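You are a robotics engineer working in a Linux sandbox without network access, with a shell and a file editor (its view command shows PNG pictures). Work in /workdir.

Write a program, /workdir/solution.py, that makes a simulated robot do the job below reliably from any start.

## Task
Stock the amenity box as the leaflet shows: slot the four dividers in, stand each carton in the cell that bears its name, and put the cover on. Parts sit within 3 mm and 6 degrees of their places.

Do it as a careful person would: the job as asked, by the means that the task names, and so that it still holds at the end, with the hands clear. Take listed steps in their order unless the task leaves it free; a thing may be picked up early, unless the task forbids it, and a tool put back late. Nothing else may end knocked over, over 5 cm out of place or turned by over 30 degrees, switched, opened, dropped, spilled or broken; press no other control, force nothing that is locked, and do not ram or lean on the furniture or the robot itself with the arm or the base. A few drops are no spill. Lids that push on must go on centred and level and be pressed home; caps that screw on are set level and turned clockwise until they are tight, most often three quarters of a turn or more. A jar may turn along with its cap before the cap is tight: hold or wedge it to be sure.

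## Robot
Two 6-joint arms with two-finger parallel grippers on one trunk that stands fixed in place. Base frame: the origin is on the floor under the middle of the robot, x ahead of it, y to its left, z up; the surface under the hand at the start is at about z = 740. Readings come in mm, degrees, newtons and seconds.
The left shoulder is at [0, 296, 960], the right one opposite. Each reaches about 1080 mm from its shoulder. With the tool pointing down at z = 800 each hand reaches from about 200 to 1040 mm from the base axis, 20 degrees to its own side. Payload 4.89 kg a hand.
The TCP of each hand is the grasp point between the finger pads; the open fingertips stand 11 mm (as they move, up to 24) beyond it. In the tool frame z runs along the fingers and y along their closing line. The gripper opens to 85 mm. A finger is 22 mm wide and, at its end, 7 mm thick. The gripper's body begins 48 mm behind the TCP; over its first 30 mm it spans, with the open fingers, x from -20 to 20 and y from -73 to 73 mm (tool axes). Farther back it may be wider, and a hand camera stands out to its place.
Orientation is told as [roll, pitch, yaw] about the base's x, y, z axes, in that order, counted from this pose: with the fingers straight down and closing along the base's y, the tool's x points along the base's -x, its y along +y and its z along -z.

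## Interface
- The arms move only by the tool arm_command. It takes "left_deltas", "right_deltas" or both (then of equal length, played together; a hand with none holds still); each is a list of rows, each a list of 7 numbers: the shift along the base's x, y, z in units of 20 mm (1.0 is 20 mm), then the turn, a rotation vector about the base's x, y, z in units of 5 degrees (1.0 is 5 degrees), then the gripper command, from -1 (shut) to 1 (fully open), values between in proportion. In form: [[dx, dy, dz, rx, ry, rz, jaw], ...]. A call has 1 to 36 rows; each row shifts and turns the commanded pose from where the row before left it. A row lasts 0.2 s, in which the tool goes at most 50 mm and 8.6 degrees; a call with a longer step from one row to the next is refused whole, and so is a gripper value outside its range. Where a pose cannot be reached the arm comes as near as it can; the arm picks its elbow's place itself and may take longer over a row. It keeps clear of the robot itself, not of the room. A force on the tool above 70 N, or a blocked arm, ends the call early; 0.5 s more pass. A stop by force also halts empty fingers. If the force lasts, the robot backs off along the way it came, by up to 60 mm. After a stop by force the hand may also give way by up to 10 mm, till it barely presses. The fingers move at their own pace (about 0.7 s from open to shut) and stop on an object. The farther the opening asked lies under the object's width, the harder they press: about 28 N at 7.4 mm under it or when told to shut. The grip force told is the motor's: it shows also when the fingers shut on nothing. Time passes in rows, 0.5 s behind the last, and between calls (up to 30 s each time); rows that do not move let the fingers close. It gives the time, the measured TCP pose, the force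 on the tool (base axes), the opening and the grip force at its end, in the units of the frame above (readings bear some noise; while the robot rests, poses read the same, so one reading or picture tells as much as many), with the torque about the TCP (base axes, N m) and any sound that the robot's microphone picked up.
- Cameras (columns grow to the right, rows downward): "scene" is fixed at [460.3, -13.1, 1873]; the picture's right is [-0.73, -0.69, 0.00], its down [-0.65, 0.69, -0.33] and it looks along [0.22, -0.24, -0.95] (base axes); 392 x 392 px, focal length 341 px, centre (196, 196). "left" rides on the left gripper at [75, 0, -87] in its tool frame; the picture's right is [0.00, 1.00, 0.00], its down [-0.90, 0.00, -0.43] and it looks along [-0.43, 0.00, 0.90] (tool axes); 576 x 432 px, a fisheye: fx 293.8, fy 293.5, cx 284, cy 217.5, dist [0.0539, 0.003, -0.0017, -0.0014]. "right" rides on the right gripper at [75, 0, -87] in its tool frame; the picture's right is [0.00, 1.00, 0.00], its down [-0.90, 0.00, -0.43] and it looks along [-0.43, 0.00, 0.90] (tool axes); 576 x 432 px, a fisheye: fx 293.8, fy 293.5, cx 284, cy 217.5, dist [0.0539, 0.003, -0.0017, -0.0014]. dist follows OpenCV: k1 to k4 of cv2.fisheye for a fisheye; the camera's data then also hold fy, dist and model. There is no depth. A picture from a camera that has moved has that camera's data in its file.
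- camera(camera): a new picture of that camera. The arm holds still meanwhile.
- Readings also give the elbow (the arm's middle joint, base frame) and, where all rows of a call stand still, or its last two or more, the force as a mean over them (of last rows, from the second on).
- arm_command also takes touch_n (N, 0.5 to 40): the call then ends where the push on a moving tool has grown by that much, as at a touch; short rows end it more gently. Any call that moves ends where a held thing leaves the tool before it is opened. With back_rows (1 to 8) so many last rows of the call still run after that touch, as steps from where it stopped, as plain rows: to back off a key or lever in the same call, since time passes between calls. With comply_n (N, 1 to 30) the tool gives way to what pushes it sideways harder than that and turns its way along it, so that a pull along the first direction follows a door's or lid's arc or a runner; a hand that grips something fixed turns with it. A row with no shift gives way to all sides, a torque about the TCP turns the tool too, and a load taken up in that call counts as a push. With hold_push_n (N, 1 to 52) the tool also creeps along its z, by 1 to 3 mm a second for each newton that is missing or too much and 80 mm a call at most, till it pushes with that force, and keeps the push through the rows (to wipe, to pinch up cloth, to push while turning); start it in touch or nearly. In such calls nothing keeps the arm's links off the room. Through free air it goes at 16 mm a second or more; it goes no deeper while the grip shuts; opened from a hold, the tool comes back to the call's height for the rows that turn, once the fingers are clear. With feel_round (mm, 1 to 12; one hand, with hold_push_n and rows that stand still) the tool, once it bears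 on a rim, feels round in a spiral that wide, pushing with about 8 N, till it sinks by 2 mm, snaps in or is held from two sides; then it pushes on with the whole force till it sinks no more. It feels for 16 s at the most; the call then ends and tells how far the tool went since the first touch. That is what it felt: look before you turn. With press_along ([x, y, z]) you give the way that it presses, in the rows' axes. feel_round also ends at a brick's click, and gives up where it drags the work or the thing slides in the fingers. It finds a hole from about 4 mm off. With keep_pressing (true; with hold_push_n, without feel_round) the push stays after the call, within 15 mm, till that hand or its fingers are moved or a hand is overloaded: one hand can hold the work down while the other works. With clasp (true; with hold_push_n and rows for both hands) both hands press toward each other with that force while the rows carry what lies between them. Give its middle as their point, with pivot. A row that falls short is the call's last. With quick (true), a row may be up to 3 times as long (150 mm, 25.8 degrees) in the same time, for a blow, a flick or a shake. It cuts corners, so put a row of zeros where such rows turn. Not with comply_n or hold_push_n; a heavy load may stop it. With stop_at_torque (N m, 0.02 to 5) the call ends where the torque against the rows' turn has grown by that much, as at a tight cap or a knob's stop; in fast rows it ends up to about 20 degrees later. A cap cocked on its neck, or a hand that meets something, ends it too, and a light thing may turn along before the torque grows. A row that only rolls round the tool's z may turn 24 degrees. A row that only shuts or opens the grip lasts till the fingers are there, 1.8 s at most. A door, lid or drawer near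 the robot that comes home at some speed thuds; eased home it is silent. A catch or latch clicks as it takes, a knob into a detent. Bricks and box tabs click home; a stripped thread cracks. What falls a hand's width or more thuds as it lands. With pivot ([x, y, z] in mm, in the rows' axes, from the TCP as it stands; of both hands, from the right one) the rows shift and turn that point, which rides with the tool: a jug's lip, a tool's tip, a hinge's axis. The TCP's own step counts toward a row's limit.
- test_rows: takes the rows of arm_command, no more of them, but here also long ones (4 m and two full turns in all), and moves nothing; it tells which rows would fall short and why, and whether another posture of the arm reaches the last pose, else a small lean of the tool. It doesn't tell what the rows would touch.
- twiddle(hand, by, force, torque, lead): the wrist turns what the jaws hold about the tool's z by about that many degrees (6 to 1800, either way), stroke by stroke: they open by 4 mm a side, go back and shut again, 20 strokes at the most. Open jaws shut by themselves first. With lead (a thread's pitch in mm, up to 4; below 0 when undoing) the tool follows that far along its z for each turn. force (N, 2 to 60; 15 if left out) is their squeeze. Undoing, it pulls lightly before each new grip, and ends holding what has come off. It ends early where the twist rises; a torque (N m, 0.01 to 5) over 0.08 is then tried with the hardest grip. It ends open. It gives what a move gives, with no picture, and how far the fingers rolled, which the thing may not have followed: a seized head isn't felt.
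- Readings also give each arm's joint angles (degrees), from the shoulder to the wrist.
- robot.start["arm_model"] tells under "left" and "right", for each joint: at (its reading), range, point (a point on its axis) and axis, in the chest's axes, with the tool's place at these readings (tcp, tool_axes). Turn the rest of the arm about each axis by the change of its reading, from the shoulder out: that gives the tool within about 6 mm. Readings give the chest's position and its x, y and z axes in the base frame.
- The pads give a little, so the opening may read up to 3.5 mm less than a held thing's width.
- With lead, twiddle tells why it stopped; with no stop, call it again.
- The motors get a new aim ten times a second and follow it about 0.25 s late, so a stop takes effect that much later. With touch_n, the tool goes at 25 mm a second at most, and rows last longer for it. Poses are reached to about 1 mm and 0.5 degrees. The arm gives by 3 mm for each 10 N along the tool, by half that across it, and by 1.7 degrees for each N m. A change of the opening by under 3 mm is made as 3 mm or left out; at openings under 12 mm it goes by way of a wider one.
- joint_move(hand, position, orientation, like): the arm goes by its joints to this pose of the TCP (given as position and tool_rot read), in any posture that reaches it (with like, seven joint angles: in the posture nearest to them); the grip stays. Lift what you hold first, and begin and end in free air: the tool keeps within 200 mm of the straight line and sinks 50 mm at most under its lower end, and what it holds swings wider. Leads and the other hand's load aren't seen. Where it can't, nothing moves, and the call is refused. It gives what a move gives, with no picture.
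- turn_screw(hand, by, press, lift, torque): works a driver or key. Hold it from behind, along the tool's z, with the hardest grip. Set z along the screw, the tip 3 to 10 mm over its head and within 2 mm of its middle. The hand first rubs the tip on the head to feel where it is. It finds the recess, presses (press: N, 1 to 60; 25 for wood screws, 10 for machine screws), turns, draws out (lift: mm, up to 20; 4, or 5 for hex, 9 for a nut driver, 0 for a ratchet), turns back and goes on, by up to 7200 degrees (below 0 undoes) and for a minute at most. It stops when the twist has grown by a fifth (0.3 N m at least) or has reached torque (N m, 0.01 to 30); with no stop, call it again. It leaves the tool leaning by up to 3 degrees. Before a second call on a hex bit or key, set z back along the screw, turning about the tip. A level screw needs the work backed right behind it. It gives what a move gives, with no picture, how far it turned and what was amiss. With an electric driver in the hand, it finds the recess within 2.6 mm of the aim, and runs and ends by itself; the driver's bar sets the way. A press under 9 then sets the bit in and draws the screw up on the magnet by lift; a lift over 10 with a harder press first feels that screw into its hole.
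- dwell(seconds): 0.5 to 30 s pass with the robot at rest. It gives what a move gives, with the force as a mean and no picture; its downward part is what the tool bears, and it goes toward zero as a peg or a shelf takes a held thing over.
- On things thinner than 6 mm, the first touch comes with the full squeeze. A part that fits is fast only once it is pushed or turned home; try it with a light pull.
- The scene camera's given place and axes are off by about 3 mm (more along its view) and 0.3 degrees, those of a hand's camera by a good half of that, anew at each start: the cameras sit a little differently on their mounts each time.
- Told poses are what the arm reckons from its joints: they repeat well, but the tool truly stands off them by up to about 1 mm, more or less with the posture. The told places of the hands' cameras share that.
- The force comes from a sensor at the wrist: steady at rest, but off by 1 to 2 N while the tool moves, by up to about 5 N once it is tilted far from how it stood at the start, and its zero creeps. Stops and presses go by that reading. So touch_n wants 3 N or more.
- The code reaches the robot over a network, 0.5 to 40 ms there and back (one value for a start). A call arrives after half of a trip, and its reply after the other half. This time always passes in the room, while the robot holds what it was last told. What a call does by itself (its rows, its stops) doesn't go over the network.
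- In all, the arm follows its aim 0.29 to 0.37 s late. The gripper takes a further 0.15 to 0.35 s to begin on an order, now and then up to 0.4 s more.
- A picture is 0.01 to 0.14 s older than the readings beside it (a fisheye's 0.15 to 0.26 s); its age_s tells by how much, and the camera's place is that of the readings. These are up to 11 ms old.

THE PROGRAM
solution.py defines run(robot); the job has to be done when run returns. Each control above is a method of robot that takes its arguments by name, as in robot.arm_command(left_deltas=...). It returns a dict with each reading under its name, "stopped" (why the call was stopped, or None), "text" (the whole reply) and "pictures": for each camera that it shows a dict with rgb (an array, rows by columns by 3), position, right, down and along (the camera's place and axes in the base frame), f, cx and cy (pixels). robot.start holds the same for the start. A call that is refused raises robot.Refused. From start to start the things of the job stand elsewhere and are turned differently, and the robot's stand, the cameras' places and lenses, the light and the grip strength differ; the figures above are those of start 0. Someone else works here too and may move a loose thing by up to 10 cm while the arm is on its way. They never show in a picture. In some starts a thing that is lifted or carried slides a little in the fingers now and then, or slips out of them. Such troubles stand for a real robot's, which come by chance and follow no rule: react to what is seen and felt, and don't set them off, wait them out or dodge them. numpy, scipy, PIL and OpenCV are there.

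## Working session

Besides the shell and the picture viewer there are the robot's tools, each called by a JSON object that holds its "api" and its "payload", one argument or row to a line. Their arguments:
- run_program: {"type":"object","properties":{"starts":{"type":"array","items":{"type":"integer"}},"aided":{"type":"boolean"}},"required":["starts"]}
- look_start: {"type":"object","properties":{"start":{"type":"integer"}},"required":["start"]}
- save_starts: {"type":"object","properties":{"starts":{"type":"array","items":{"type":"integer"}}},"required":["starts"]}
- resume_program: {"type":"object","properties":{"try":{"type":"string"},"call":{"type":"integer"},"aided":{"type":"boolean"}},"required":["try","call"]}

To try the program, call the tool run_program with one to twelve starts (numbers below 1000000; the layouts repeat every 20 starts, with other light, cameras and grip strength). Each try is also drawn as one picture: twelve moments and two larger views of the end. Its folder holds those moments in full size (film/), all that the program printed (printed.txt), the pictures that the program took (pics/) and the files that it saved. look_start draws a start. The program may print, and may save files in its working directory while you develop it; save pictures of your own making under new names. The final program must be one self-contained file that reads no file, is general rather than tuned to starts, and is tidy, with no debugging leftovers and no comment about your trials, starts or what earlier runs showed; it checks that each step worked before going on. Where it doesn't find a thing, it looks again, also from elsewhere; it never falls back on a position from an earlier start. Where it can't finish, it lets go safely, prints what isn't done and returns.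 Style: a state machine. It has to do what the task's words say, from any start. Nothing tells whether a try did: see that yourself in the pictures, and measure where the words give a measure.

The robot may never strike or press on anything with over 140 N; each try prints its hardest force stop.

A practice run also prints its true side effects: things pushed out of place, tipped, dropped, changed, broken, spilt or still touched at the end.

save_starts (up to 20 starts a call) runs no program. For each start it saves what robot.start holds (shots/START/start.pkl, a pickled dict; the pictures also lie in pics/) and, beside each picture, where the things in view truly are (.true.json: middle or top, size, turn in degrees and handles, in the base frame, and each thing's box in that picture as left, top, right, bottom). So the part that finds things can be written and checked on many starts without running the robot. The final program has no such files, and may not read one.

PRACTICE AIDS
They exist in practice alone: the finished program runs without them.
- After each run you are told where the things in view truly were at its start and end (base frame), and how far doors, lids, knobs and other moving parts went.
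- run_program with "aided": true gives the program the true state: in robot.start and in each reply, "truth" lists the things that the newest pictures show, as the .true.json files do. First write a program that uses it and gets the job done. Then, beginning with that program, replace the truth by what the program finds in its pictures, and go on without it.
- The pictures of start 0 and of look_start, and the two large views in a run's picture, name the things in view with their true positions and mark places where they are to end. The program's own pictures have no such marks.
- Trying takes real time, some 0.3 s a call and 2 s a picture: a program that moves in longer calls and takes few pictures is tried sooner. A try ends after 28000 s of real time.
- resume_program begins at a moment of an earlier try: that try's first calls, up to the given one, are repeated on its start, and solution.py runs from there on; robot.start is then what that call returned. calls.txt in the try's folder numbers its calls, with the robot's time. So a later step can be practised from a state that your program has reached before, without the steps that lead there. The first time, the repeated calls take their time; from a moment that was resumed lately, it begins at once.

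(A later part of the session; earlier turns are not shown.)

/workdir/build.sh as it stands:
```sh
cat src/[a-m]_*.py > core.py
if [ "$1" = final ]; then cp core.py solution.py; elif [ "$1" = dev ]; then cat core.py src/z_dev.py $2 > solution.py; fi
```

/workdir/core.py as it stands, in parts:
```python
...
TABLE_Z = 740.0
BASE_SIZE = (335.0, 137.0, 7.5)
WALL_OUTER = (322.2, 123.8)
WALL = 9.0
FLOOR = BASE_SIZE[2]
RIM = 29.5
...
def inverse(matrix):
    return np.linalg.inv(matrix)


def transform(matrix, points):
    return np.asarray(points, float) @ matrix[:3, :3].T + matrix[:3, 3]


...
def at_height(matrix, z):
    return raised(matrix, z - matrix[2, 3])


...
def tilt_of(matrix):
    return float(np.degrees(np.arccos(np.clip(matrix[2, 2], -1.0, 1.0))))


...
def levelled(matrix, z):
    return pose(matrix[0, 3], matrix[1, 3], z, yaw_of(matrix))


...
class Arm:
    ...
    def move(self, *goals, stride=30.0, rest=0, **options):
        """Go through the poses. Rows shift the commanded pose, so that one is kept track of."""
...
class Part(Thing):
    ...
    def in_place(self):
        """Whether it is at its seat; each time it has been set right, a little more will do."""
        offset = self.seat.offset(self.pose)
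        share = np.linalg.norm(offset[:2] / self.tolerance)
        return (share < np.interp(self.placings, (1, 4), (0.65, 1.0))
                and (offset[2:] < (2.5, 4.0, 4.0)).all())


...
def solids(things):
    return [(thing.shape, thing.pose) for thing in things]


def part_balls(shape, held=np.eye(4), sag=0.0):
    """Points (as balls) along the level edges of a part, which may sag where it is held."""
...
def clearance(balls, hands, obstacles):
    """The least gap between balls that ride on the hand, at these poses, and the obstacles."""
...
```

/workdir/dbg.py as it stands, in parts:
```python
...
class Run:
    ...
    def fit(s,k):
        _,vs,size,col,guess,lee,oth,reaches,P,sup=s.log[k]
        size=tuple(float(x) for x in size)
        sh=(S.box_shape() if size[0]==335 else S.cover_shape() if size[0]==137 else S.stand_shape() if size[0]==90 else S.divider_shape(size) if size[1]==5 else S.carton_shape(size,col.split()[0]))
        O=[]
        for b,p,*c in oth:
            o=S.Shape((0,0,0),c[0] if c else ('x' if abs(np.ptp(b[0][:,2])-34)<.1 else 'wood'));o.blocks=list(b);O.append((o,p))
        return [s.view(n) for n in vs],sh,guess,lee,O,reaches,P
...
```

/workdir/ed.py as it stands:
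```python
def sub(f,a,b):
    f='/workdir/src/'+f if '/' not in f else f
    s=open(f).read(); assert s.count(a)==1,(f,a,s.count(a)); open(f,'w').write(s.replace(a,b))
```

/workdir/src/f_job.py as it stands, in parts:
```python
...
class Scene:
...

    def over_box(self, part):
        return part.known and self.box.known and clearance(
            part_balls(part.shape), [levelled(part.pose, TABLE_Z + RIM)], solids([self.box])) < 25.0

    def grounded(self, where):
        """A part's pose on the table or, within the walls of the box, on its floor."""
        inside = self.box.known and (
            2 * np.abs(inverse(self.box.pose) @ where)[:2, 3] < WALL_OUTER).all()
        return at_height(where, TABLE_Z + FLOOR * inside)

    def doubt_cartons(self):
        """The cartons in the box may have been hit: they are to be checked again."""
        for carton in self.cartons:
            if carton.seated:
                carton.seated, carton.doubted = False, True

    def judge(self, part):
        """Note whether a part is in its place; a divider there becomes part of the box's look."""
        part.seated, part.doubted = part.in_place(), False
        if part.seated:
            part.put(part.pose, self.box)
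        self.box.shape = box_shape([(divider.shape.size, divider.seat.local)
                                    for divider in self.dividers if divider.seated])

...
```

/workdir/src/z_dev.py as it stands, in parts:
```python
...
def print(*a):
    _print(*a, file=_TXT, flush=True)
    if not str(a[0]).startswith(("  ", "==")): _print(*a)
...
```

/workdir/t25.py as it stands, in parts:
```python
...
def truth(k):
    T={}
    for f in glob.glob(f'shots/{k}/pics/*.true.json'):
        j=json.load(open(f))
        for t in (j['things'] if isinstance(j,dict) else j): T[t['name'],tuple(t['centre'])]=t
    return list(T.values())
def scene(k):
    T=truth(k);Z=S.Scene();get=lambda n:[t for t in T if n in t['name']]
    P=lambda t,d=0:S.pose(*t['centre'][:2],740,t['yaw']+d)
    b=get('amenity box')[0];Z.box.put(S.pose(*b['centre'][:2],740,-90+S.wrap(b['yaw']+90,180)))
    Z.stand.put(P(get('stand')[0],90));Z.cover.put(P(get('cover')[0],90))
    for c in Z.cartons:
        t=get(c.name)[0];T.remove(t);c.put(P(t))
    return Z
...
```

```bash
cd /workdir && sed -n 330,600p src/f_job.py; cat src/z_dev.py
```

```text
            views += self.overview(outlooks)
            if scene.find(thing, views, WORK_AREA, least):
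                return State.CHOOSE
        return State.FINISH

    def on_approach(self):
        """Come down over the part in two stages, looking at each, as it may have been moved."""
        scene, part = self.scene, self.part
        self.wanted = scene.stand if part.carrier is scene.stand else part
        for gap in (35.0, 8.0):
            before = part.pose
            grasp = self.grasp = plan_grasp(self.arms_for(before), part, scene.others(part))
            if grasp is None:
                return State.NUDGE
            self.take_turn(grasp.way.arm)
            self.arm.opening = grasp.opening
            self.travel(self.arm, backed(grasp.taking(), grasp.way.bite + gap))
            if not scene.locate(self.wanted, self.arm.look()):
                return State.SEARCH
            if distance_of(part.pose, before) > 12.0:
                return State.CHOOSE
        return State.GRASP

    def on_nudge(self):
        """Draw a part that leaves the fingers no room into the open, with the fingertips on it."""
        part = self.part
        stroke = plan_nudge(self.arms_for(part.pose), part, self.scene.others(part))
        if stroke is not None:
            arm, hand, shift = stroke
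            self.take_turn(arm)
            arm.opening = 0.0
            self.travel(arm, raised(hand, 20.0))
            if arm.feel(raised(hand, -4.0), force=3.0):
                arm.move(shift @ arm.aim, stride=3.0)
                part.put(shift @ part.pose)
            arm.rise(30.0, stride=8.0)
        self.wanted = part if stroke else self.wanted
        return State.SEARCH

    def on_grasp(self):
        """Take the part and lift it; beside a thin one, the fingertips feel for the ground."""
        scene, arm, part, grasp = self.scene, self.arm, self.part, self.grasp
        goal, found = grasp.taking(), Place(part.carrier, part.local)
        if scene.over_box(part):
            scene.doubt_cartons()
        arm.move(backed(goal, grasp.way.bite + 8.0))
        touched = arm.feel(backed(goal, -5.0 if grasp.thin else 0.0), force=6.0)
        if grasp.thin:
            arm.back_off(1.6 if touched else 0.0)
            grasp.hand = grasp.hand @ pose(z=min(0.0, arm.pose[2, 3] - goal[2, 3]))
        if arm.pose[2, 3] > goal[2, 3] + 3.5 or not grasp.shut():
            arm.back_off(30.0)
            self.wanted = part
            return State.SEARCH
        if not part.home.known:
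            part.home.put(levelled(found.pose, TABLE_Z))
        self.back = found if grasp.face else part.home
        self.wanted, self.askew, self.misses = None, found.carrier is not scene.stand, 0
        arm.rise(max(30.0, TABLE_Z + part.hover - found.pose[2, 3]), stride=8.0)
        if not grasp.holds():
            return State.DROPPED
        if part is scene.cover and not all(carton.seated for carton in scene.cartons):
            return State.SET_DOWN
        return State.HAND_OVER if grasp.face else State.CARRY

    def on_hand_over(self):
        """Pass a part that is held by its side to the other hand, which takes it by its top."""
        scene, part, giver, taker = self.scene, self.part, self.arm, self.other(self.arm)
        giver.move(giver.aim, rest=2)
        scene.measure_held(self.grasp, giver.look())
        side = np.sign(part.local[1, 2])
        yaw = 0.0 if side * giver.sign < 0 else -165.0 * giver.sign
        spot = pose(scene.box.pose[0, 3] - 170.0, scene.box.pose[1, 3], TABLE_Z + 140.0, yaw)
        half = self.grasp.lean / 2
        self.travel(giver, spot @ pose(roll=45.0 * side - half) @ pose(pitch=self.grasp.way.pitch)
                    @ pose(roll=2 * half))
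        if not self.grasp.holds():
            return State.DROPPED
        grasp = plan_grasp([taker], part, self.obstacles(taker, part), faces=(0.0,))
        if grasp is None:
            return State.SET_DOWN
        goal, taker.opening = grasp.taking(), grasp.opening
        self.travel(taker, goal @ pose(z=50.0))
        taker.move(goal @ pose(z=20.0), stride=8.0)
        if not taker.feel(goal) and grasp.shut():
            giver.set_opening(self.grasp.opening)
            self.arm, self.grasp, self.back = taker, grasp, part.home
        free = self.other(self.arm)
        free.move(free.aim @ pose(z=60.0), stride=8.0)
        self.take_turn(self.arm)
        return State.CARRY if self.arm is taker else State.SET_DOWN

    def on_carry(self):
        """Bring the part over its seat, and measure it and the box in one picture."""
        scene, arm, part = self.scene, self.arm, self.part
        for _ in range(3):
            before = scene.box.pose
            self.travel(arm, slid(self.hand_at(at_height(part.show, part.hover)), part.lead))
            if not self.grasp.holds():
                return State.DROPPED
            view = arm.look()
            measured = scene.measure_held(self.grasp, view)
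            if not scene.locate(scene.box, view):
                self.wanted = scene.box
                return State.SET_DOWN
            if distance_of(scene.box.pose, before) < 8.0:
                break
        if part not in scene.dividers:
            return State.INSERT if measured else State.SET_DOWN
        self.misses += not measured and not self.askew
        return State.SLOT if measured and not self.askew else State.REGRIP

    def on_regrip(self):
        """Stand a divider on a wall of the box and grip it anew, so it lies level in the hand."""
        arm, part, grasp = self.arm, self.part, self.grasp
        if self.misses >= len(SLOT_AIMS):
            return State.SET_DOWN
        part.local = inverse(grasp.hand) @ pose(x=(grasp.hand @ part.local)[0, 3])
        goal = min((self.hand_at(wall) for wall in part.walls), key=arm.overreach)
        arm.move(raised(goal, 35.0))
        arm.move(raised(goal, 1.0), stride=3.0)
        if arm.feel(raised(goal, -4.0), force=4.0) and grasp.holds():
            arm.set_opening(grasp.width + 5.0)
            arm.move(at_height(arm.aim, goal[2, 3]))
            arm.set_opening(grasp.squeeze)
        arm.rise(part.hover - RIM, stride=8.0)
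        self.askew = False
        return State.CARRY if grasp.holds() else State.DROPPED

    def on_slot(self):
        """Lead a divider in: one end first, pushed home in its groove, then the other end."""
        arm, part = self.arm, self.part
        aim = part.seat.local @ pose(y=SLOT_AIMS[self.misses])
        goal, seat = self.hand_at(aim), self.scene.box.pose @ aim
        length = part.shape.size[0]
        end = seat @ pose(yaw=0.0 if seat[:3, 0] @ goal[:3, 0] > 0 else 180.0) @ pose(x=-length / 2)

        def tipped(depth, tilt, shift, swing=0.0):
            return end @ pose(shift, 0.0, RIM - FLOOR - depth, swing, -tilt) @ inverse(end) @ goal

        above = tipped(RIM + 6.0 - part.hover, part.tilt, 1.5)
        arm.move(above)
        arm.trim(above, part.slack)
        blocked = arm.feel(at_height(arm.aim, tipped(6.0, part.tilt, 1.5)[2, 3]), force=12.0)
        if not blocked:
            free = arm.torque
            arm.move(tipped(6.0, part.tilt, -0.7), stride=2.0)
            for number, aside in enumerate((0.0, 2.5, -2.5, 5.0, -5.0)):
                shift, swing = -1.5 - 0.4 * number, np.degrees(aside / length)
                arm.move(tipped(6.0, 0.0, shift, swing), stride=2.0, rest=2)
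                blocked = np.linalg.norm(arm.torque - free) > 0.3
                if not blocked:
                    arm.move(tipped(9.0, 0.0, shift + 1.0, swing), stride=2.0)
                    arm.feel(at_height(arm.aim, goal[2, 3] - 7.0), force=16.0, stride=1.5)
                    break
        if not self.grasp.holds():
            return State.DROPPED
        if arm.pose[2, 3] < goal[2, 3] + part.drop:
            return State.RELEASE
        arm.move(at_height(arm.aim, above[2, 3] + 10.0), stride=6.0)
        self.misses += 1
        return State.REGRIP if self.grasp.holds() else State.DROPPED

    def on_insert(self):
        """Lower a carton into its cell, or the cover onto the box, until it stands."""
        arm, part = self.arm, self.part
        goal = self.hand_at(part.seat.local)
        above = raised(goal, part.hover - FLOOR - 4.0)
        arm.move(above)
        arm.trim(above, part.slack)
        arm.feel(at_height(arm.aim, goal[2, 3] - 6.0), force=5.0, stride=1.5)
        if not self.grasp.holds():
            return State.DROPPED
        if arm.pose[2, 3] < goal[2, 3] + part.drop:
            return State.RELEASE
        arm.move(at_height(arm.aim, above[2, 3] + 4.0), stride=6.0)
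        self.scene.doubt_cartons()
        self.misses += 1
        return State.CARRY if self.misses < 2 else State.SET_DOWN

    def on_release(self):
        box, arm, part = self.scene.box, self.arm, self.part
        arm.set_opening(self.grasp.loose)
        part.put(part.seat.pose, box)
        part.placings += 1
        arm.rise(40.0, stride=6.0, rest=3)
        part.watch = arm, Place(box, inverse(box.pose) @ arm.aim)
        return State.CHECK

    def on_check(self):
        """See whether the part stands in its place; if it is off, it is taken again."""
        scene, part = self.scene, self.part
        self.wanted = part
        if part.watch is None:
            return State.SEARCH
        arm, spot = part.watch
        if part.doubted:
            self.take_turn(arm)
            arm.opening = FULL_OPENING
            self.travel(arm, spot.pose)
        view = arm.look()
        if part is not scene.cover:
            scene.confirm(scene.box, [view])
        if not scene.confirm(part, [view], least=0.45):
            return State.SEARCH
        scene.judge(part)
        return State.CHOOSE

    def on_set_down(self):
        """Put the held part back where it came from, and let go."""
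        arm, part, back = self.arm, self.part, self.back
        hand = min((back.pose @ pose(yaw=turn) @ inverse(part.local) for turn in (0.0, 180.0)),
                   key=lambda hand: abs(yaw_of(hand)) + 2.0 * tilt_of(hand))
        self.travel(arm, raised(hand, part.hover), rest=0)
        if self.grasp.holds():
            arm.feel(at_height(arm.aim, hand[2, 3] - 6.0))
        if not self.grasp.holds():
            return State.DROPPED
        arm.set_opening(self.grasp.opening)
        part.put(part.pose, back.carrier)
        arm.back_off(40.0)
        self.part = None
        return State.CHOOSE if self.wanted is None else State.SEARCH

    def on_dropped(self):
        """The part has left the fingers, and has to be found again."""
        scene, part = self.scene, self.part
        part.put(levelled(part.pose, TABLE_Z))
        if scene.over_box(part):
            scene.doubt_cartons()
        self.arm.rise(40.0, stride=8.0)
        self.wanted = part
        return State.SEARCH

    def on_finish(self):
        for arm in (self.arm, self.other(self.arm)):
            self.travel(arm, arm.parking(), rest=0)
        return State.DONE


def run(robot):
    Job(robot).run()


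# ================================================================ development logging
import pickle as _pk
_LOG = []
_print = print
_TXT = open("log.txt", "w") if __name__ != "offline" else None
def print(*a):
    _print(*a, file=_TXT, flush=True)
    if not str(a[0]).startswith(("  ", "==")): _print(*a)
_f = lambda P: " ".join("%.1f" % v for v in (*P[:3, 3], *angles_of(P)))
_NPIC = [0]
def _wrap_state(name):
    fn = getattr(Job, name)
    def w(self):
        p = self.part
        if name == "on_search": _LOG.append(("scene", _NPIC[0], self.wanted.name, [(t.pose if t.known else None, getattr(t.carrier, "name", None), getattr(t, "seated", False), t.home.pose if hasattr(t, "home") and t.home.known else None) for t in (self.scene.leaflet, self.scene.box, self.scene.stand, *self.scene.parts)], self.scene.parts.index(self.wanted) if self.wanted in self.scene.parts else None))
        nxt = fn(self)
        p = self.part or p
        print(f"== {name} {p.name if p else ''} -> {nxt.name}")
        if name == "on_survey":
            S = self.scene
            for t in (S.leaflet, S.box, S.stand, *S.cartons, S.cover):
                print("   ", t.name, _f(t.pose) if t.local is not None else None)
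        return nxt
    setattr(Job, name, w)
for _n in [n for n in dir(Job) if n.startswith("on_")]:
    _wrap_state(_n)
_play0 = Arm._play
def _play(self, steps, **o):
    s = _play0(self, steps, **o)
    print(f"  {self.side[0]} n{len(steps)} {o or ''} -> {_f(self.pose)} F{self.force.tolist()} T{self._T} w{self.width} g{self.grip} t{self._t}", ("STOP" + ("" if "as much as was asked" in s else " " + s)) if s else "")
    return s
Arm._play = _play
_read0 = Arm._read
def _read(self, r):
    _read0(self, r); self._t = r["t"]; self._T = r[f"{self.side}_ft_torque"]
Arm._read = _read
_look0 = Arm.look
def _look(self):
    v = _look0(self); v.n = _NPIC[0]; _NPIC[0] += 1
    _LOG.append(("look", v.n, self.side, self.width, v.grey, self.mount.copy(), v.hand))
    print(f"  look {v.n}")
    return v
Arm.look = _look
_fit0 = fit_edges
def fit_edges(views, shape, guess, leeway, others=(), reaches=(8, 5, 3, 2, 2)):
    r = _fit0(views, shape, guess, leeway, others, reaches)
    if _QUIET[0]: return r
    _LOG.append(("fit", [v.n for v in views], tuple(shape.size), shape.colours[0], guess, leeway, [(np.array(s.blocks), p, s.colour) for s, p in others], reaches, r.pose, r.support))
    if reaches[0] != 6: print(f"  fit#{len(_LOG)-1} v{[v.n for v in views]} {shape.size[0]:.0f} {shape.colours[0]} sup {r.support:.2f} n{r.count} at {_f(r.pose)} d {np.round(step_of(inverse(guess) @ r.pose), 1).tolist()} sx {r.spread[0]:.2f}")
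    return r
_mh0 = Scene.measure_held
def _mh(self, grasp, view):
    ok = _mh0(self, grasp, view)
    part = grasp.part
    P = view.hand @ part.local
    print(f"  held {ok} at {_f(P @ pose(z=part.shape.size[2] / 2))} d {np.round(step_of(grasp.hand @ part.local), 1).tolist()}")
    return ok
Scene.measure_held = _mh
_j0 = Scene.judge
def _j(self, part):
    _j0(self, part)
    print(f"  judge {part.name} {part.seated} {np.round(part.seat.offset(part.pose), 1).tolist()} at {_f(part.pose @ pose(z=part.shape.size[2] / 2))}")
Scene.judge = _j
_pg0 = plan_grasp
def plan_grasp(*a, **k):
    g = _pg0(*a, **k)
    print("  plan", g and (g.face, g.way.arm.side, *g.way[1:]))
    return g
_QUIET = [0]
def _quiet(name):
    fn = getattr(Scene, name)
    def w(self, thing, *a, **k):
        _QUIET[0] += 1
        try: r = fn(self, thing, *a, **k)
        finally: _QUIET[0] -= 1
        print(f"  {name} {thing.name} v{[v.n for v in a[0]]} {r}", _f(thing.pose) if r else "")
        return r
    setattr(Scene, name, w)
_quiet("discover"); _quiet("find_fallen")
_init0 = Job.__init__
_JOB = []
def _init(self, robot):
    _init0(self, robot); _JOB.append(self)
Job.__init__ = _init
class _Spy:
    def __init__(s, r): s._r = r
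    def __getattr__(s, k): return getattr(s._r, k)
    def camera(s, **k):
        o = s._r.camera(**k)
        tr = o.get("truth")
        if tr:
            if isinstance(tr, dict): tr = tr.get("things", tr)
            _LOG.append(("truth", _NPIC[0], tr))
            p = _JOB[0].part if _JOB else None
            if p is not None:
                key = " ".join(p.name.split()[-2:])
                print("  truth", [(t["centre"], t["yaw"], t["tilt"]) for t in tr if key in t["name"] or t["name"] == "amenity box"])
        return o
_run0 = run
def run(robot):
    try:
        _run0(_Spy(robot))
    finally:
        _pk.dump(_LOG, open("log.pkl", "wb"))
```

```bash
cd /workdir && cp -r src src_v3 && python - <<'E'
from ed import sub
sub('f_job.py', '''    def over_box(self, part):
        return part.known and self.box.known and clearance(
            part_balls(part.shape), [levelled(part.pose, TABLE_Z + RIM)], solids([self.box])) < 25.0

    def grounded(self, where):
        """A part's pose on the table or, within the walls of the box, on its floor."""
        inside = self.box.known and (
            2 * np.abs(inverse(self.box.pose) @ where)[:2, 3] < WALL_OUTER).all()
        return at_height(where, TABLE_Z + FLOOR * inside)
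''', '''    def within_box(self, points, margin):
        """Whether any of the points lies over the box's base, widened by a margin."""
        return self.box.known and (np.abs(transform(inverse(self.box.pose), points))[:, :2]
                                   < np.divide(BASE_SIZE[:2], 2) + margin).all(1).any()

    def over_box(self, part, margin=1.0):
        return part.known and self.within_box(
            transform(part.pose, part_balls(part.shape)[:, :3]), margin)

    def grounded(self, where):
        """A part's pose on the table or, within the box, on its floor."""
        return at_height(where, TABLE_Z + FLOOR * self.within_box([where[:3, 3]], -WALL))
''')
sub('f_job.py', '''        part.seated, part.doubted = part.in_place(), False
''', '''        ready = part is not self.cover or self.stocked()
        part.seated, part.doubted = ready and part.in_place(), False
''')
sub('f_job.py', '''    def doubt_cartons(self):
''', '''    def stocked(self):
        return all(carton.seated for carton in self.cartons)

    def doubt_cartons(self):
''')
sub('f_job.py', '''        if scene.over_box(part):
            scene.doubt_cartons()
        arm.move(backed''', '''        if part is not scene.cover and scene.over_box(part):
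            scene.doubt_cartons()
        arm.move(backed''')
sub('f_job.py', '''if part is scene.cover and not all(carton.seated for carton in scene.cartons):''', '''if part is scene.cover and not scene.stocked():''')
sub('f_job.py', '''        if scene.over_box(part):
            scene.doubt_cartons()
        self.arm.rise''', '''        if scene.over_box(part, margin=25.0):
            scene.doubt_cartons()
        self.arm.rise''')
E
cat t28.py; cat t27.py; cat acc.py; cat dbg.py; ls runs 2>/dev/null | tail -3; ls
```

```text
# margin between the best held fit and the best different one
from dbg import *
import sys,collections
from multiprocessing import Pool
def job(d):
    R=Run(d);G=collections.defaultdict(list);out=[]
    for k,e in enumerate(R.log):
        if e[0]=='fit' and e[7][0]==6: G[e[1][0]].append(k)
    for n,K in G.items():
        V,sh,g,lee,O,re,P=R.fit(K[0]);F=[S.fit_edges(V,sh,R.log[k][4],lee,O,re) for k in K]
        F=[f for f in F if f.support>0.55 and f.spread[0]<1]
        name='%s%d'%(sh.colour,sh.size[0])
        if not F: out.append((name,-99,0,0,d[5:],n));continue
        c=lambda f:S.transform(f.pose,(0,0,sh.size[2]/2))
        T=[t['centre'] for t in R.truth.get(n,[])];t=min(T,key=lambda t:np.linalg.norm(t-c(F[0])+[0,0,0]))
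        b=max(F,key=lambda f:f.count);o=[f.count for f in F if np.linalg.norm(c(f)-c(b))>1.5]
        out.append((name,b.count-max(o,default=0),b.support,np.linalg.norm((c(b)-t)[:2]),d[5:],n))
    return out
A=sum(Pool(2).map(job,sorted(sum([glob.glob('runs/'+a+'*') for a in sys.argv[1:]],[]))),[])
for name in sorted({a[0] for a in A}):
    B=sorted([a for a in A if a[0]==name],key=lambda a:a[1])
    print(name,len(B),'margin med %d'%np.median([b[1] for b in B]),'sup min %.2f'%min(b[2] for b in B if b[2]),[(b[1],round(float(b[3]),1),b[4][:3]+b[4][9:],b[5]) for b in B[:4]])
from dbg import *
import sys
# draw the best held fit of views: t27.py RUN:view ...
ims=[]
for a in sys.argv[1:]:
    r,n=a.split(':');R=Run(r);n=int(n)
    K=[k for k,e in enumerate(R.log) if e[0]=='fit' and e[1]==[n] and e[7][0]==6]
    res=[]
    for k in K:
        V,sh,g,lee,O,re,P=R.fit(k);f=S.fit_edges(V,sh,g,lee,O,re);res.append((f.count*(f.spread[0]<1),k,f))
    _,k,f=max(res,key=lambda r:r[:2]);raw=cv2.resize(V[0].rgb[:,:,::-1],None,fx=2,fy=2,interpolation=cv2.INTER_CUBIC)
    im=draw(V[0],sh,f.pose,O,2)[:800,440:700].copy();cv2.putText(im,a,(5,15),0,.5,(0,255,255),1);ims.append(im)
    print(a,[(r[0],round(float(S.transform(S.inverse(V[0].hand),r[2].pose[:3,3])[0]),1)) for r in res])
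sheet(ims,len(ims))
from dbg import *
import sys
# final placement errors (box frame) from the logged truth
for d in sorted(sum([glob.glob('runs/'+a+'*') for a in sys.argv[1:]],[])):
    R=Run(d); last={}
    for n in sorted(R.truth):
        T=R.truth[n]; b=[t for t in T if t['name']=='amenity box']
        if not b: continue
        B=S.pose(*b[0]['centre'][:2],740,b[0]['yaw'])
        for t in T:
            p=S.transform(S.inverse(B),t['centre'])
            if abs(p[0])<160 and abs(p[1])<60 and t['name'].endswith('carton') and p[2]<27:
                c=(int(round(p[0]/120.7)),int(round(p[1]/37)))
                last[c]=(p[0]-c[0]*120.7,p[1]-c[1]*37,S.wrap(t['yaw']-b[0]['yaw'],180))
    if last: print(d[5:],' '.join('%.1f,%.1f,%.0f'%v for c,v in sorted(last.items())))
import numpy as np, cv2, json, core as S
from cam import load
def handof(c):
    H=np.eye(4);H[:3,:3]=S.Rotation.from_matrix(np.array([c['right'],c['down'],c['along']]).T@S.CAMERA_AXES).as_matrix()
    H[:3,3]=c['position']-H[:3,:3]@S.CAMERA_PLACE;return H
def mkview(f,w=85.2,grey=None):
    c=load(f)
    if 'dist' in c: c['dist']=np.array(c['dist'])
    v=S.View(c,handof(c),w,grey,np.zeros(3)); v.rgb=c['rgb']; return v
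def draw(view,shape,P,others=(),sc=2,im=None,reach=2):
    if im is None: im=cv2.resize(view.rgb[:,:,::-1],None,fx=sc,fy=sc,interpolation=cv2.INTER_CUBIC)
    pts,px,n,col=S.edges_in_view(view,shape,P,others)
    if len(pts)<1: return im
    miss,w=S.match_edges(view,px,n,col,reach)
    for p,m,ww in zip(px,miss,w):
        c=(0,255,0) if abs(m)<1 and ww>0.2 else ((0,0,255) if ww>0.2 else (255,0,255))
        q=(p+0.5)*sc-0.5
        cv2.circle(im,(int(round(q[0]*16)),int(round(q[1]*16))),12,c,-1,cv2.LINE_AA,4)
    return im
def show(P): 
    from scipy.spatial.transform import Rotation as R
    return np.round(np.r_[P[:3,3],R.from_matrix(P[:3,:3]).as_euler('xyz',degrees=True)],2).tolist()
import pickle,glob,os
class Run:
    def __init__(s,d):
        d=sorted(glob.glob('runs/'+d+'*'))[-1] if not os.path.isdir(d) else d
        s.d=d;s.log=pickle.load(open(d+'/log.pkl','rb'))
        s.files=[f for f in sorted(glob.glob(d+'/pics/*.png'),key=lambda f:int(os.path.basename(f).split('_')[0])) if not os.path.basename(f).startswith('000')]
        s.looks={e[1]:e for e in s.log if e[0]=='look'}
        s.truth={e[1]:e[2] for e in s.log if e[0]=='truth'}
    def view(s,n):
        e=s.looks[n];c=load(s.files[n]);c['dist']=np.array(c['dist'])
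        m=[x for x in s.looks.values() if x[2]==e[2]][-1][5]
        v=S.View(c,e[6] if len(e)>6 else handof(c),e[3],e[4],m);v.rgb=c['rgb'];v.n=n;return v
    def fit(s,k):
        _,vs,size,col,guess,lee,oth,reaches,P,sup=s.log[k]
        size=tuple(float(x) for x in size)
        sh=(S.box_shape() if size[0]==335 else S.cover_shape() if size[0]==137 else S.stand_shape() if size[0]==90 else S.divider_shape(size) if size[1]==5 else S.carton_shape(size,col.split()[0]))
        O=[]
        for b,p,*c in oth:
            o=S.Shape((0,0,0),c[0] if c else ('x' if abs(np.ptp(b[0][:,2])-34)<.1 else 'wood'));o.blocks=list(b);O.append((o,p))
        return [s.view(n) for n in vs],sh,guess,lee,O,reaches,P
    def drawfit(s,k,sc=1.5,refit=False):
        V,sh,g,lee,O,re,P=s.fit(k)
        if refit: P=S.fit_edges(V,sh,g,lee,O,re).pose
        im=draw(V[0],sh,P,O,sc);cv2.putText(im,f'{s.d[5:]} fit{k} v{V[0].n}',(5,15),0,.5,(0,255,255),1);return im
def sheet(ims,cols,out='v/m.png'):
    ims=list(ims)
    while len(ims)%cols: ims.append(np.zeros_like(ims[0]))
    cv2.imwrite(out,np.vstack([np.hstack(ims[i:i+cols]) for i in range(0,len(ims),cols)]))
024_start32
024_start33
024_start38
acc.py
build.sh
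cam.py
core.py
data.py
dbg.py
drop.py
ed.py
ev.sh
fall.py
gm.py
jd.sh
lg.sh
mkdrop.sh
mont.py
only_div.py
pics
rec.sh
runs
shots
sm.sh
solution.py
src
src_v1
src_v2
src_v3
start0
summ.py
t1.py
t10.py
t11.py
t12.py
t13.py
t14.py
t15.py
t16.py
t17.py
t18.py
t19.py
t2.py
t20.py
t21.py
t22.py
t23.py
t24.py
t25.py
t26.py
t27.py
t28.py
t3.py
t4.py
t5.py
t6.py
t7.py
t8.py
t9.py
t_seek.py
v
x1.py
x2.py
x3.py
x4.py
x5.py
x6.py
xlib.py
```

```bash
cd /workdir && sh build.sh dev && time python t28.py 024 022_start3 022_start2 022_start16 2>&1 | cut -c1-220; python acc.py 024 022 | cut -c1-150
```

```text
black55 20 margin med 39 sup min 0.73 [(3, 0.6, '02432', 28), (4, 0.9, '02424', 27), (6, 1.3, '02233', 22), (7, 0.8, '02229', 23)]
blue55 20 margin med 45 sup min 0.67 [(-99, 0.0, '02222', 32), (14, 1.1, '02223', 42), (16, 0.3, '02432', 36), (35, 1.0, '02222', 35)]
green160 44 margin med 17 sup min 0.62 [(3, 1.3, '02230', 56), (4, 0.1, '02232', 38), (4, 2.0, '02232', 42), (4, 4.5, '02237', 48)]
pink55 21 margin med 41 sup min 0.62 [(11, 1.0, '02232', 26), (14, 0.5, '02222', 28), (31, 0.7, '02233', 26), (38, 1.2, '02238', 38)]
purple55 19 margin med 43 sup min 0.73 [(38, 1.2, '02238', 82), (39, 0.7, '02230', 68), (40, 0.6, '02235', 59), (40, 1.0, '02432', 56)]
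red55 21 margin med 41 sup min 0.60 [(5, 1.1, '02232', 50), (6, 0.9, '02235', 55), (10, 0.7, '02237', 57), (14, 0.3, '02424', 51)]
white160 20 margin med 5 sup min 0.88 [(0, 2.1, '02231', 34), (1, 0.2, '02216', 34), (1, 1.1, '02430', 34), (1, 0.6, '02433', 36)]
wood113 44 margin med 6 sup min 0.75 [(0, 7.3, '02237', 25), (0, 7.5, '02422', 21), (0, 0.8, '02433', 16), (1, 0.9, '02237', 14)]
wood137 18 margin med 45 sup min 0.66 [(1, 1.7, '02231', 58), (3, 0.4, '02229', 61), (5, 0.7, '02237', 69), (18, 1.4, '02238', 118)]
wood311 39 margin med 83 sup min 0.78 [(1, 17.7, '02229', 10), (4, 0.9, '02229', 6), (72, 1.9, '02223', 18), (76, 2.5, '02223', 17)]
yellow55 23 margin med 44 sup min 0.77 [(7, 0.1, '02234', 55), (12, 0.5, '02432', 60), (16, 0.6, '02238', 114), (40, 0.5, '02430', 54)]
022_start16 0.5,1.1,0 0.6,0.0,0 0.7,-1.1,0 -0.3,0.1,0 1.2,0.7,0 -0.9,-0.9,0 0.0,-0.1,0 0.3,-0.2,0 -0.3,-0.1,0
022_start22 0.3,-1.8,2 0.6,-0.8,0 -0.1,-0.8,1 -0.3,1.0,0 1.0,1.0,0 0.3,0.0,0 0.1,0.8,0 0.4,0.8,0 -0.3,0.8,0
022_start23 1.7,2.0,0 1.7,1.0,0 1.7,2.0,0 -0.0,1.0,0 3.0,1.0,0 0.0,1.0,0 0.3,0.0,-1 0.3,-2.0,0 1.3,0.0,0
022_start29 0.3,-0.8,0 -0.4,0.2,0 -0.1,-0.8,0 0.7,-0.0,0 0.0,1.0,0 0.3,0.0,1 0.1,0.8,0 -0.6,-0.2,0 0.7,0.8,1
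022_start30 1.0,-0.7,0 1.0,-2.6,0 0.3,-1.4,0 -0.2,-0.1,1 0.9,-1.1,1 0.1,-0.9,0 -0.3,1.4,1 -0.2,0.5,1 0.0,0.6,1
022_start31 1.3,-0.1,0 -0.3,-1.1,0 0.0,-0.1,0 -0.3,-1.0,0 -2.0,-0.0,0 -0.6,-1.0,0 -1.0,-0.9,1 -1.7,-0.9,0 -0.3,-0.9,0
022_start32 -0.6,2.2,-1 -0.3,2.2,0 -0.0,1.2,-1 -1.3,1.0,-1 0.0,1.0,-1 -0.7,1.0,-1 -2.0,-1.2,-1 0.3,-1.2,0 0.6,-2.2,-1
022_start33 -0.1,1.8,0 0.6,-0.2,0 1.3,0.9,0 0.3,-0.0,-1 0.0,-1.0,-1 0.7,-1.0,-1 -0.3,-0.8,0 -0.6,-0.8,0 0.1,-1.8,0
022_start34 0.3,0.9,-1 0.4,-0.9,0 0.3,0.4,0 -0.4,0.9,-1 0.0,0.0,0 -0.3,0.4,0 -2.2,0.1,0 -1.6,0.2,-1 -0.3,-0.9,-1
022_start35 0.3,0.2,0 0.6,-0.8,0 -0.1,-0.8,0 -0.3,-0.0,0 0.0,0.0,0 0.3,0.0,0 -1.0,-1.2,0 -0.7,-1.2,0 -0.4,-1.2,0
022_start37 0.0,-0.5,1 -0.5,-1.5,0 -1.1,-1.4,0 0.6,-0.0,0 -1.0,-0.1,1 -0.7,1.0,1 -0.9,1.3,0 -1.4,-0.7,0 -1.1,1.4,1
022_start38 -1.7,0.2,0 -1.4,0.3,0 -1.1,-0.7,0 0.7,-0.0,0 1.0,-0.0,0 -1.7,0.1,0 -1.9,-0.2,0 -1.8,-4.2,0 -2.3,-0.1,0
024_start22 -0.3,0.0,1 0.7,-1.0,1 -0.3,-1.0,1 0.0,1.0,0 0.0,0.0,0 -1.0,0.0,0 -0.7,0.0,0 0.3,0.0,0 -0.7,0.0,0
024_start24 -0.7,0.9,0 0.7,-1.1,0 1.0,-0.1,0 -0.3,-1.0,0 1.0,0.0,0 0.4,-1.0,0 -1.0,0.1,-1 -0.6,-1.9,0 -0.3,-0.9,0
024_start30 1.0,-0.7,1 -0.1,-3.5,0 0.3,-1.4,0 0.8,-0.2,0 0.0,0.0,1 -0.8,0.2,1 -0.3,1.4,0 -0.1,1.5,0 0.0,0.6,0
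024_start32 0.0,-0.9,0 0.6,-1.9,0 0.3,-1.9,1 0.4,1.0,1 0.0,1.0,1 -0.4,0.0,0 -1.3,-0.1,0 -0.7,0.9,0 -1.0,0.9,0
024_start33 -1.1,0.7,0 -1.3,-2.3,0 -0.7,-0.2,0 -1.7,-0.1,0 0.0,0.0,0 -0.3,-1.0,0 -0.3,0.2,0 -0.6,-1.8,0 -0.9,-0.8,-1
024_start38 0.0,0.1,0 1.7,1.1,0 0.3,0.1,0 -0.6,0.0,0 -0.0,-0.0,0 -0.3,1.0,0 -0.3,-1.1,0 -0.7,-2.1,0 0.9,-1.1,0
real	0m34.833s
user	0m50.421s
sys	0m0.935s
```

```bash
cd /workdir && cat t26.py; python t26.py runs/024_start30 "cotton buds" "shower cap" | tail -30; grep -n "on_approach shower cap" runs/024_start30/log.txt; awk '/== on_approach shower cap/,/== on_check shower cap/' runs/024_start30/log.txt | grep -v "fit#" | cut -c1-200
```

```text
from dbg import *
import sys
R=Run(sys.argv[1]);l=None
for n in sorted(R.truth):
    t=[(*t['centre'],t['yaw'],t['tilt']) for t in R.truth[n] if any(k in t['name'] for k in sys.argv[2:])]
    if t and t!=l: print(n,str(t).replace('.0','').replace(', ',','));l=t
0 [(554,-102,757,-81,0),(443,-172,757,167,0)]
26 [(554,-102,757,-81,0),(681,171,807,96,0)]
27 [(554,-102,757,-81,0),(681,173,764,96,0)]
30 [(644,169,807,-84,0),(681,173,764,96,0)]
31 [(645,169,764,-84,0),(679,173,764,95,0)]
300:== on_approach shower cap carton -> GRASP
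== on_approach shower cap carton -> GRASP
  r n1  -> 554.2 -102.3 806.3 -80.6 0.1 0.3 F[-0.8, -0.3, 0.6] T[0.06, -0.08, -0.01] w36.1 g0.0 t257.3 
  r n10 {'touch_n': 6.0} -> 554.2 -102.3 788.6 -80.6 0.1 0.3 F[-0.2, -0.5, 0.7] T[0.08, 0.0, -0.01] w36.1 g0.0 t260.0 
  r n4  -> 554.2 -102.3 788.7 -80.6 0.1 0.3 F[-0.4, -0.5, 0.9] T[0.09, -0.03, -0.01] w21.6 g10.9 t261.9 
  r n7  -> 554.0 -102.5 838.0 -80.6 0.1 0.3 F[-0.1, -0.2, -0.4] T[0.05, 0.01, -0.03] w21.6 g11.3 t264.0 
== on_grasp shower cap carton -> CARRY
  r n13  -> 643.8 168.7 837.8 -84.4 0.0 0.3 F[-0.4, -0.4, 0.7] T[0.08, -0.04, 0.0] w21.6 g11.0 t267.3 
  truth [([693.0, 53.0, 755.0], -85.0, 0), ([644.0, 169.0, 807.0], -84.0, 0)]
  look 30
  held True at 643.8 168.6 805.2 95.7 -0.4 -0.2 d [0.1, 0.2, -1.6, 0.1, -0.4, 0.1]
== on_carry shower cap carton -> INSERT
  r n1  -> 643.9 168.8 836.0 -84.4 -0.6 0.1 F[-0.4, -0.7, 0.6] T[0.11, -0.04, -0.02] w21.6 g10.8 t268.8 
  r n2  -> 645.1 168.8 835.7 -84.4 -0.6 0.0 F[-0.1, -0.2, 0.6] T[0.05, 0.01, -0.01] w21.6 g11.6 t269.9 
  r n30 {'touch_n': 5.0} -> 644.8 168.4 796.1 -84.4 -0.6 0.1 F[0.1, -0.5, 1.5] T[0.1, 0.03, -0.01] w21.6 g11.0 t276.4 STOP
== on_insert shower cap carton -> RELEASE
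  r n4  -> 644.8 168.4 796.1 -84.4 -0.6 0.1 F[-0.5, -0.3, 1.0] T[0.07, 0.01, -0.01] w27.2 g0.0 t278.1 
  r n10  -> 644.9 168.4 836.1 -84.4 -0.6 0.1 F[-0.7, 0.0, 0.4] T[0.03, -0.07, -0.02] w27.2 g0.0 t280.8 
== on_release shower cap carton -> CHECK
  truth [([693.0, 53.0, 755.0], -85.0, 0), ([645.0, 169.0, 764.0], -84.0, 0)]
  look 31
  judge shower cap carton True [0.2, 0.0, 0.0, 0.4, 0.0] at 644.7 168.7 764.5 -84.2 0.0 0.0
== on_check shower cap carton -> CHOOSE
```

```bash
cd /workdir && cat > t29.py <<'E'
# collect held views: for each, guess (slide 0), leeway, truth
from dbg import *
import sys,collections
def cases(d):
    R=Run(d);G=collections.defaultdict(list);out=[]
    for k,e in enumerate(R.log):
        if e[0]=='fit' and e[7][0]==6: G[e[1][0]].append(k)
    for n,K in G.items():
        V,sh,g,lee,O,re,P=R.fit(K[7]); 
        c=S.transform(g,(0,0,sh.size[2]/2))
        T=[t for t in R.truth.get(n,[])]
        if not T: continue
        t=min(T,key=lambda t:np.linalg.norm(t['centre']-c))
        yield d[5:],n,V[0],sh,g,lee,t
if __name__=='__main__':
    A=collections.defaultdict(list)
    for d in sorted(sum([glob.glob('runs/'+a+'*') for a in sys.argv[1:]],[])):
        for r,n,v,sh,g,lee,t in cases(d):
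            l=S.transform(S.inverse(g),t['centre'])-(0,0,sh.size[2]/2)
            A['%s%d'%(sh.colour if sh.size[1]!=22 else 'c',sh.size[0])].append((*l,t['tilt']-S.tilt_of(g),r,n))
    for k,B in A.items():
        X=np.array([b[:4] for b in B]);print(k,len(B),'med',np.median(X,0).round(1),'mad',(1.48*np.median(abs(X-np.median(X,0)),0)).round(1))
        print('   ',[(round(b[0]),round(b[2]),round(b[3]),b[4][:3]+b[4][9:],b[5]) for b in B if abs(b[0])>2.6 or abs(b[2]+1)>3 or abs(b[3])>2.5])
E
python t29.py 024 022
```

```text
wood311 39 med [-0.1  0.2  0.  -0.2] mad [0.8 0.5 0.8 0.1]
    [(0, -4, 3, '02222', 10), (3, 1, 0, '02235', 10), (3, 2, 0, '02235', 11), (-2, -10, 7, '02422', 10), (-2, 2, 0, '02424', 11)]
wood113 44 med [-0.2  0.1  0.1 -0.1] mad [0.9 0.6 0.8 0.3]
    []
c55 124 med [ 0.  -0.   0.1 -0.3] mad [1.  0.5 0.6 0.2]
    [(-1, -4, 1, '02222', 28), (-1, 0, 9, '02222', 32), (0, 1, 5, '02222', 35), (3, 0, -1, '02223', 34), (1, -4, -1, '02223', 42), (1, -5, 0, '02237', 32), (-4, 1, 0, '02238', 22), (3, 1, 1, '02238', 26), (3, 1, 1, '02238', 30), (5, 1, 0, '02238', 34), (4, 1, 1, '02238', 38), (4, 0, 0, '02238', 42), (7, 1, 0, '02238', 46), (-3, 1, 0, '02238', 66), (3, 0, 0, '02238', 70), (4, 0, 0, '02238', 74), (5, 0, 0, '02238', 78), (5, 1, 0, '02238', 86), (4, 0, 0, '02238', 90), (4, 0, 1, '02238', 94), (4, 1, 0, '02238', 98), (-4, 2, 3, '02238', 110), (4, 0, 0, '02238', 114), (0, -5, 0, '02422', 29)]
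c160 64 med [-0.2  0.   0.1 -0.3] mad [1.  0.6 0.6 0.2]
    [(0, 0, 12, '02232', 42), (0, 0, 10, '02232', 43), (0, -6, 0, '02232', 46), (2, 1, 7, '02234', 39), (1, 0, 6, '02237', 49), (-3, 1, 0, '02238', 54), (4, 0, 1, '02238', 58), (4, 1, 0, '02238', 62), (-2, 1, 6, '02438', 37), (2, 3, 0, '02438', 48)]
wood137 18 med [-0.  -0.1 10.9 -0.3] mad [0.3 0.8 0.7 0.2]
    [(0, 11, 0, '02216', 58), (-1, 10, 0, '02222', 72), (3, 11, -1, '02223', 72), (0, 11, -1, '02229', 61), (0, 12, -1, '02230', 76), (1, 9, 0, '02231', 58), (0, 11, 0, '02232', 62), (0, 11, 0, '02233', 66), (0, 10, 0, '02234', 59), (0, 11, 0, '02235', 67), (-1, 10, 0, '02237', 69), (-3, 12, 0, '02238', 118), (2, 10, 0, '02422', 87), (0, 11, 0, '02424', 73), (0, 11, 0, '02430', 58), (-1, 10, 0, '02432', 67), (0, 12, 0, '02433', 60), (0, 10, 0, '02438', 72)]
```

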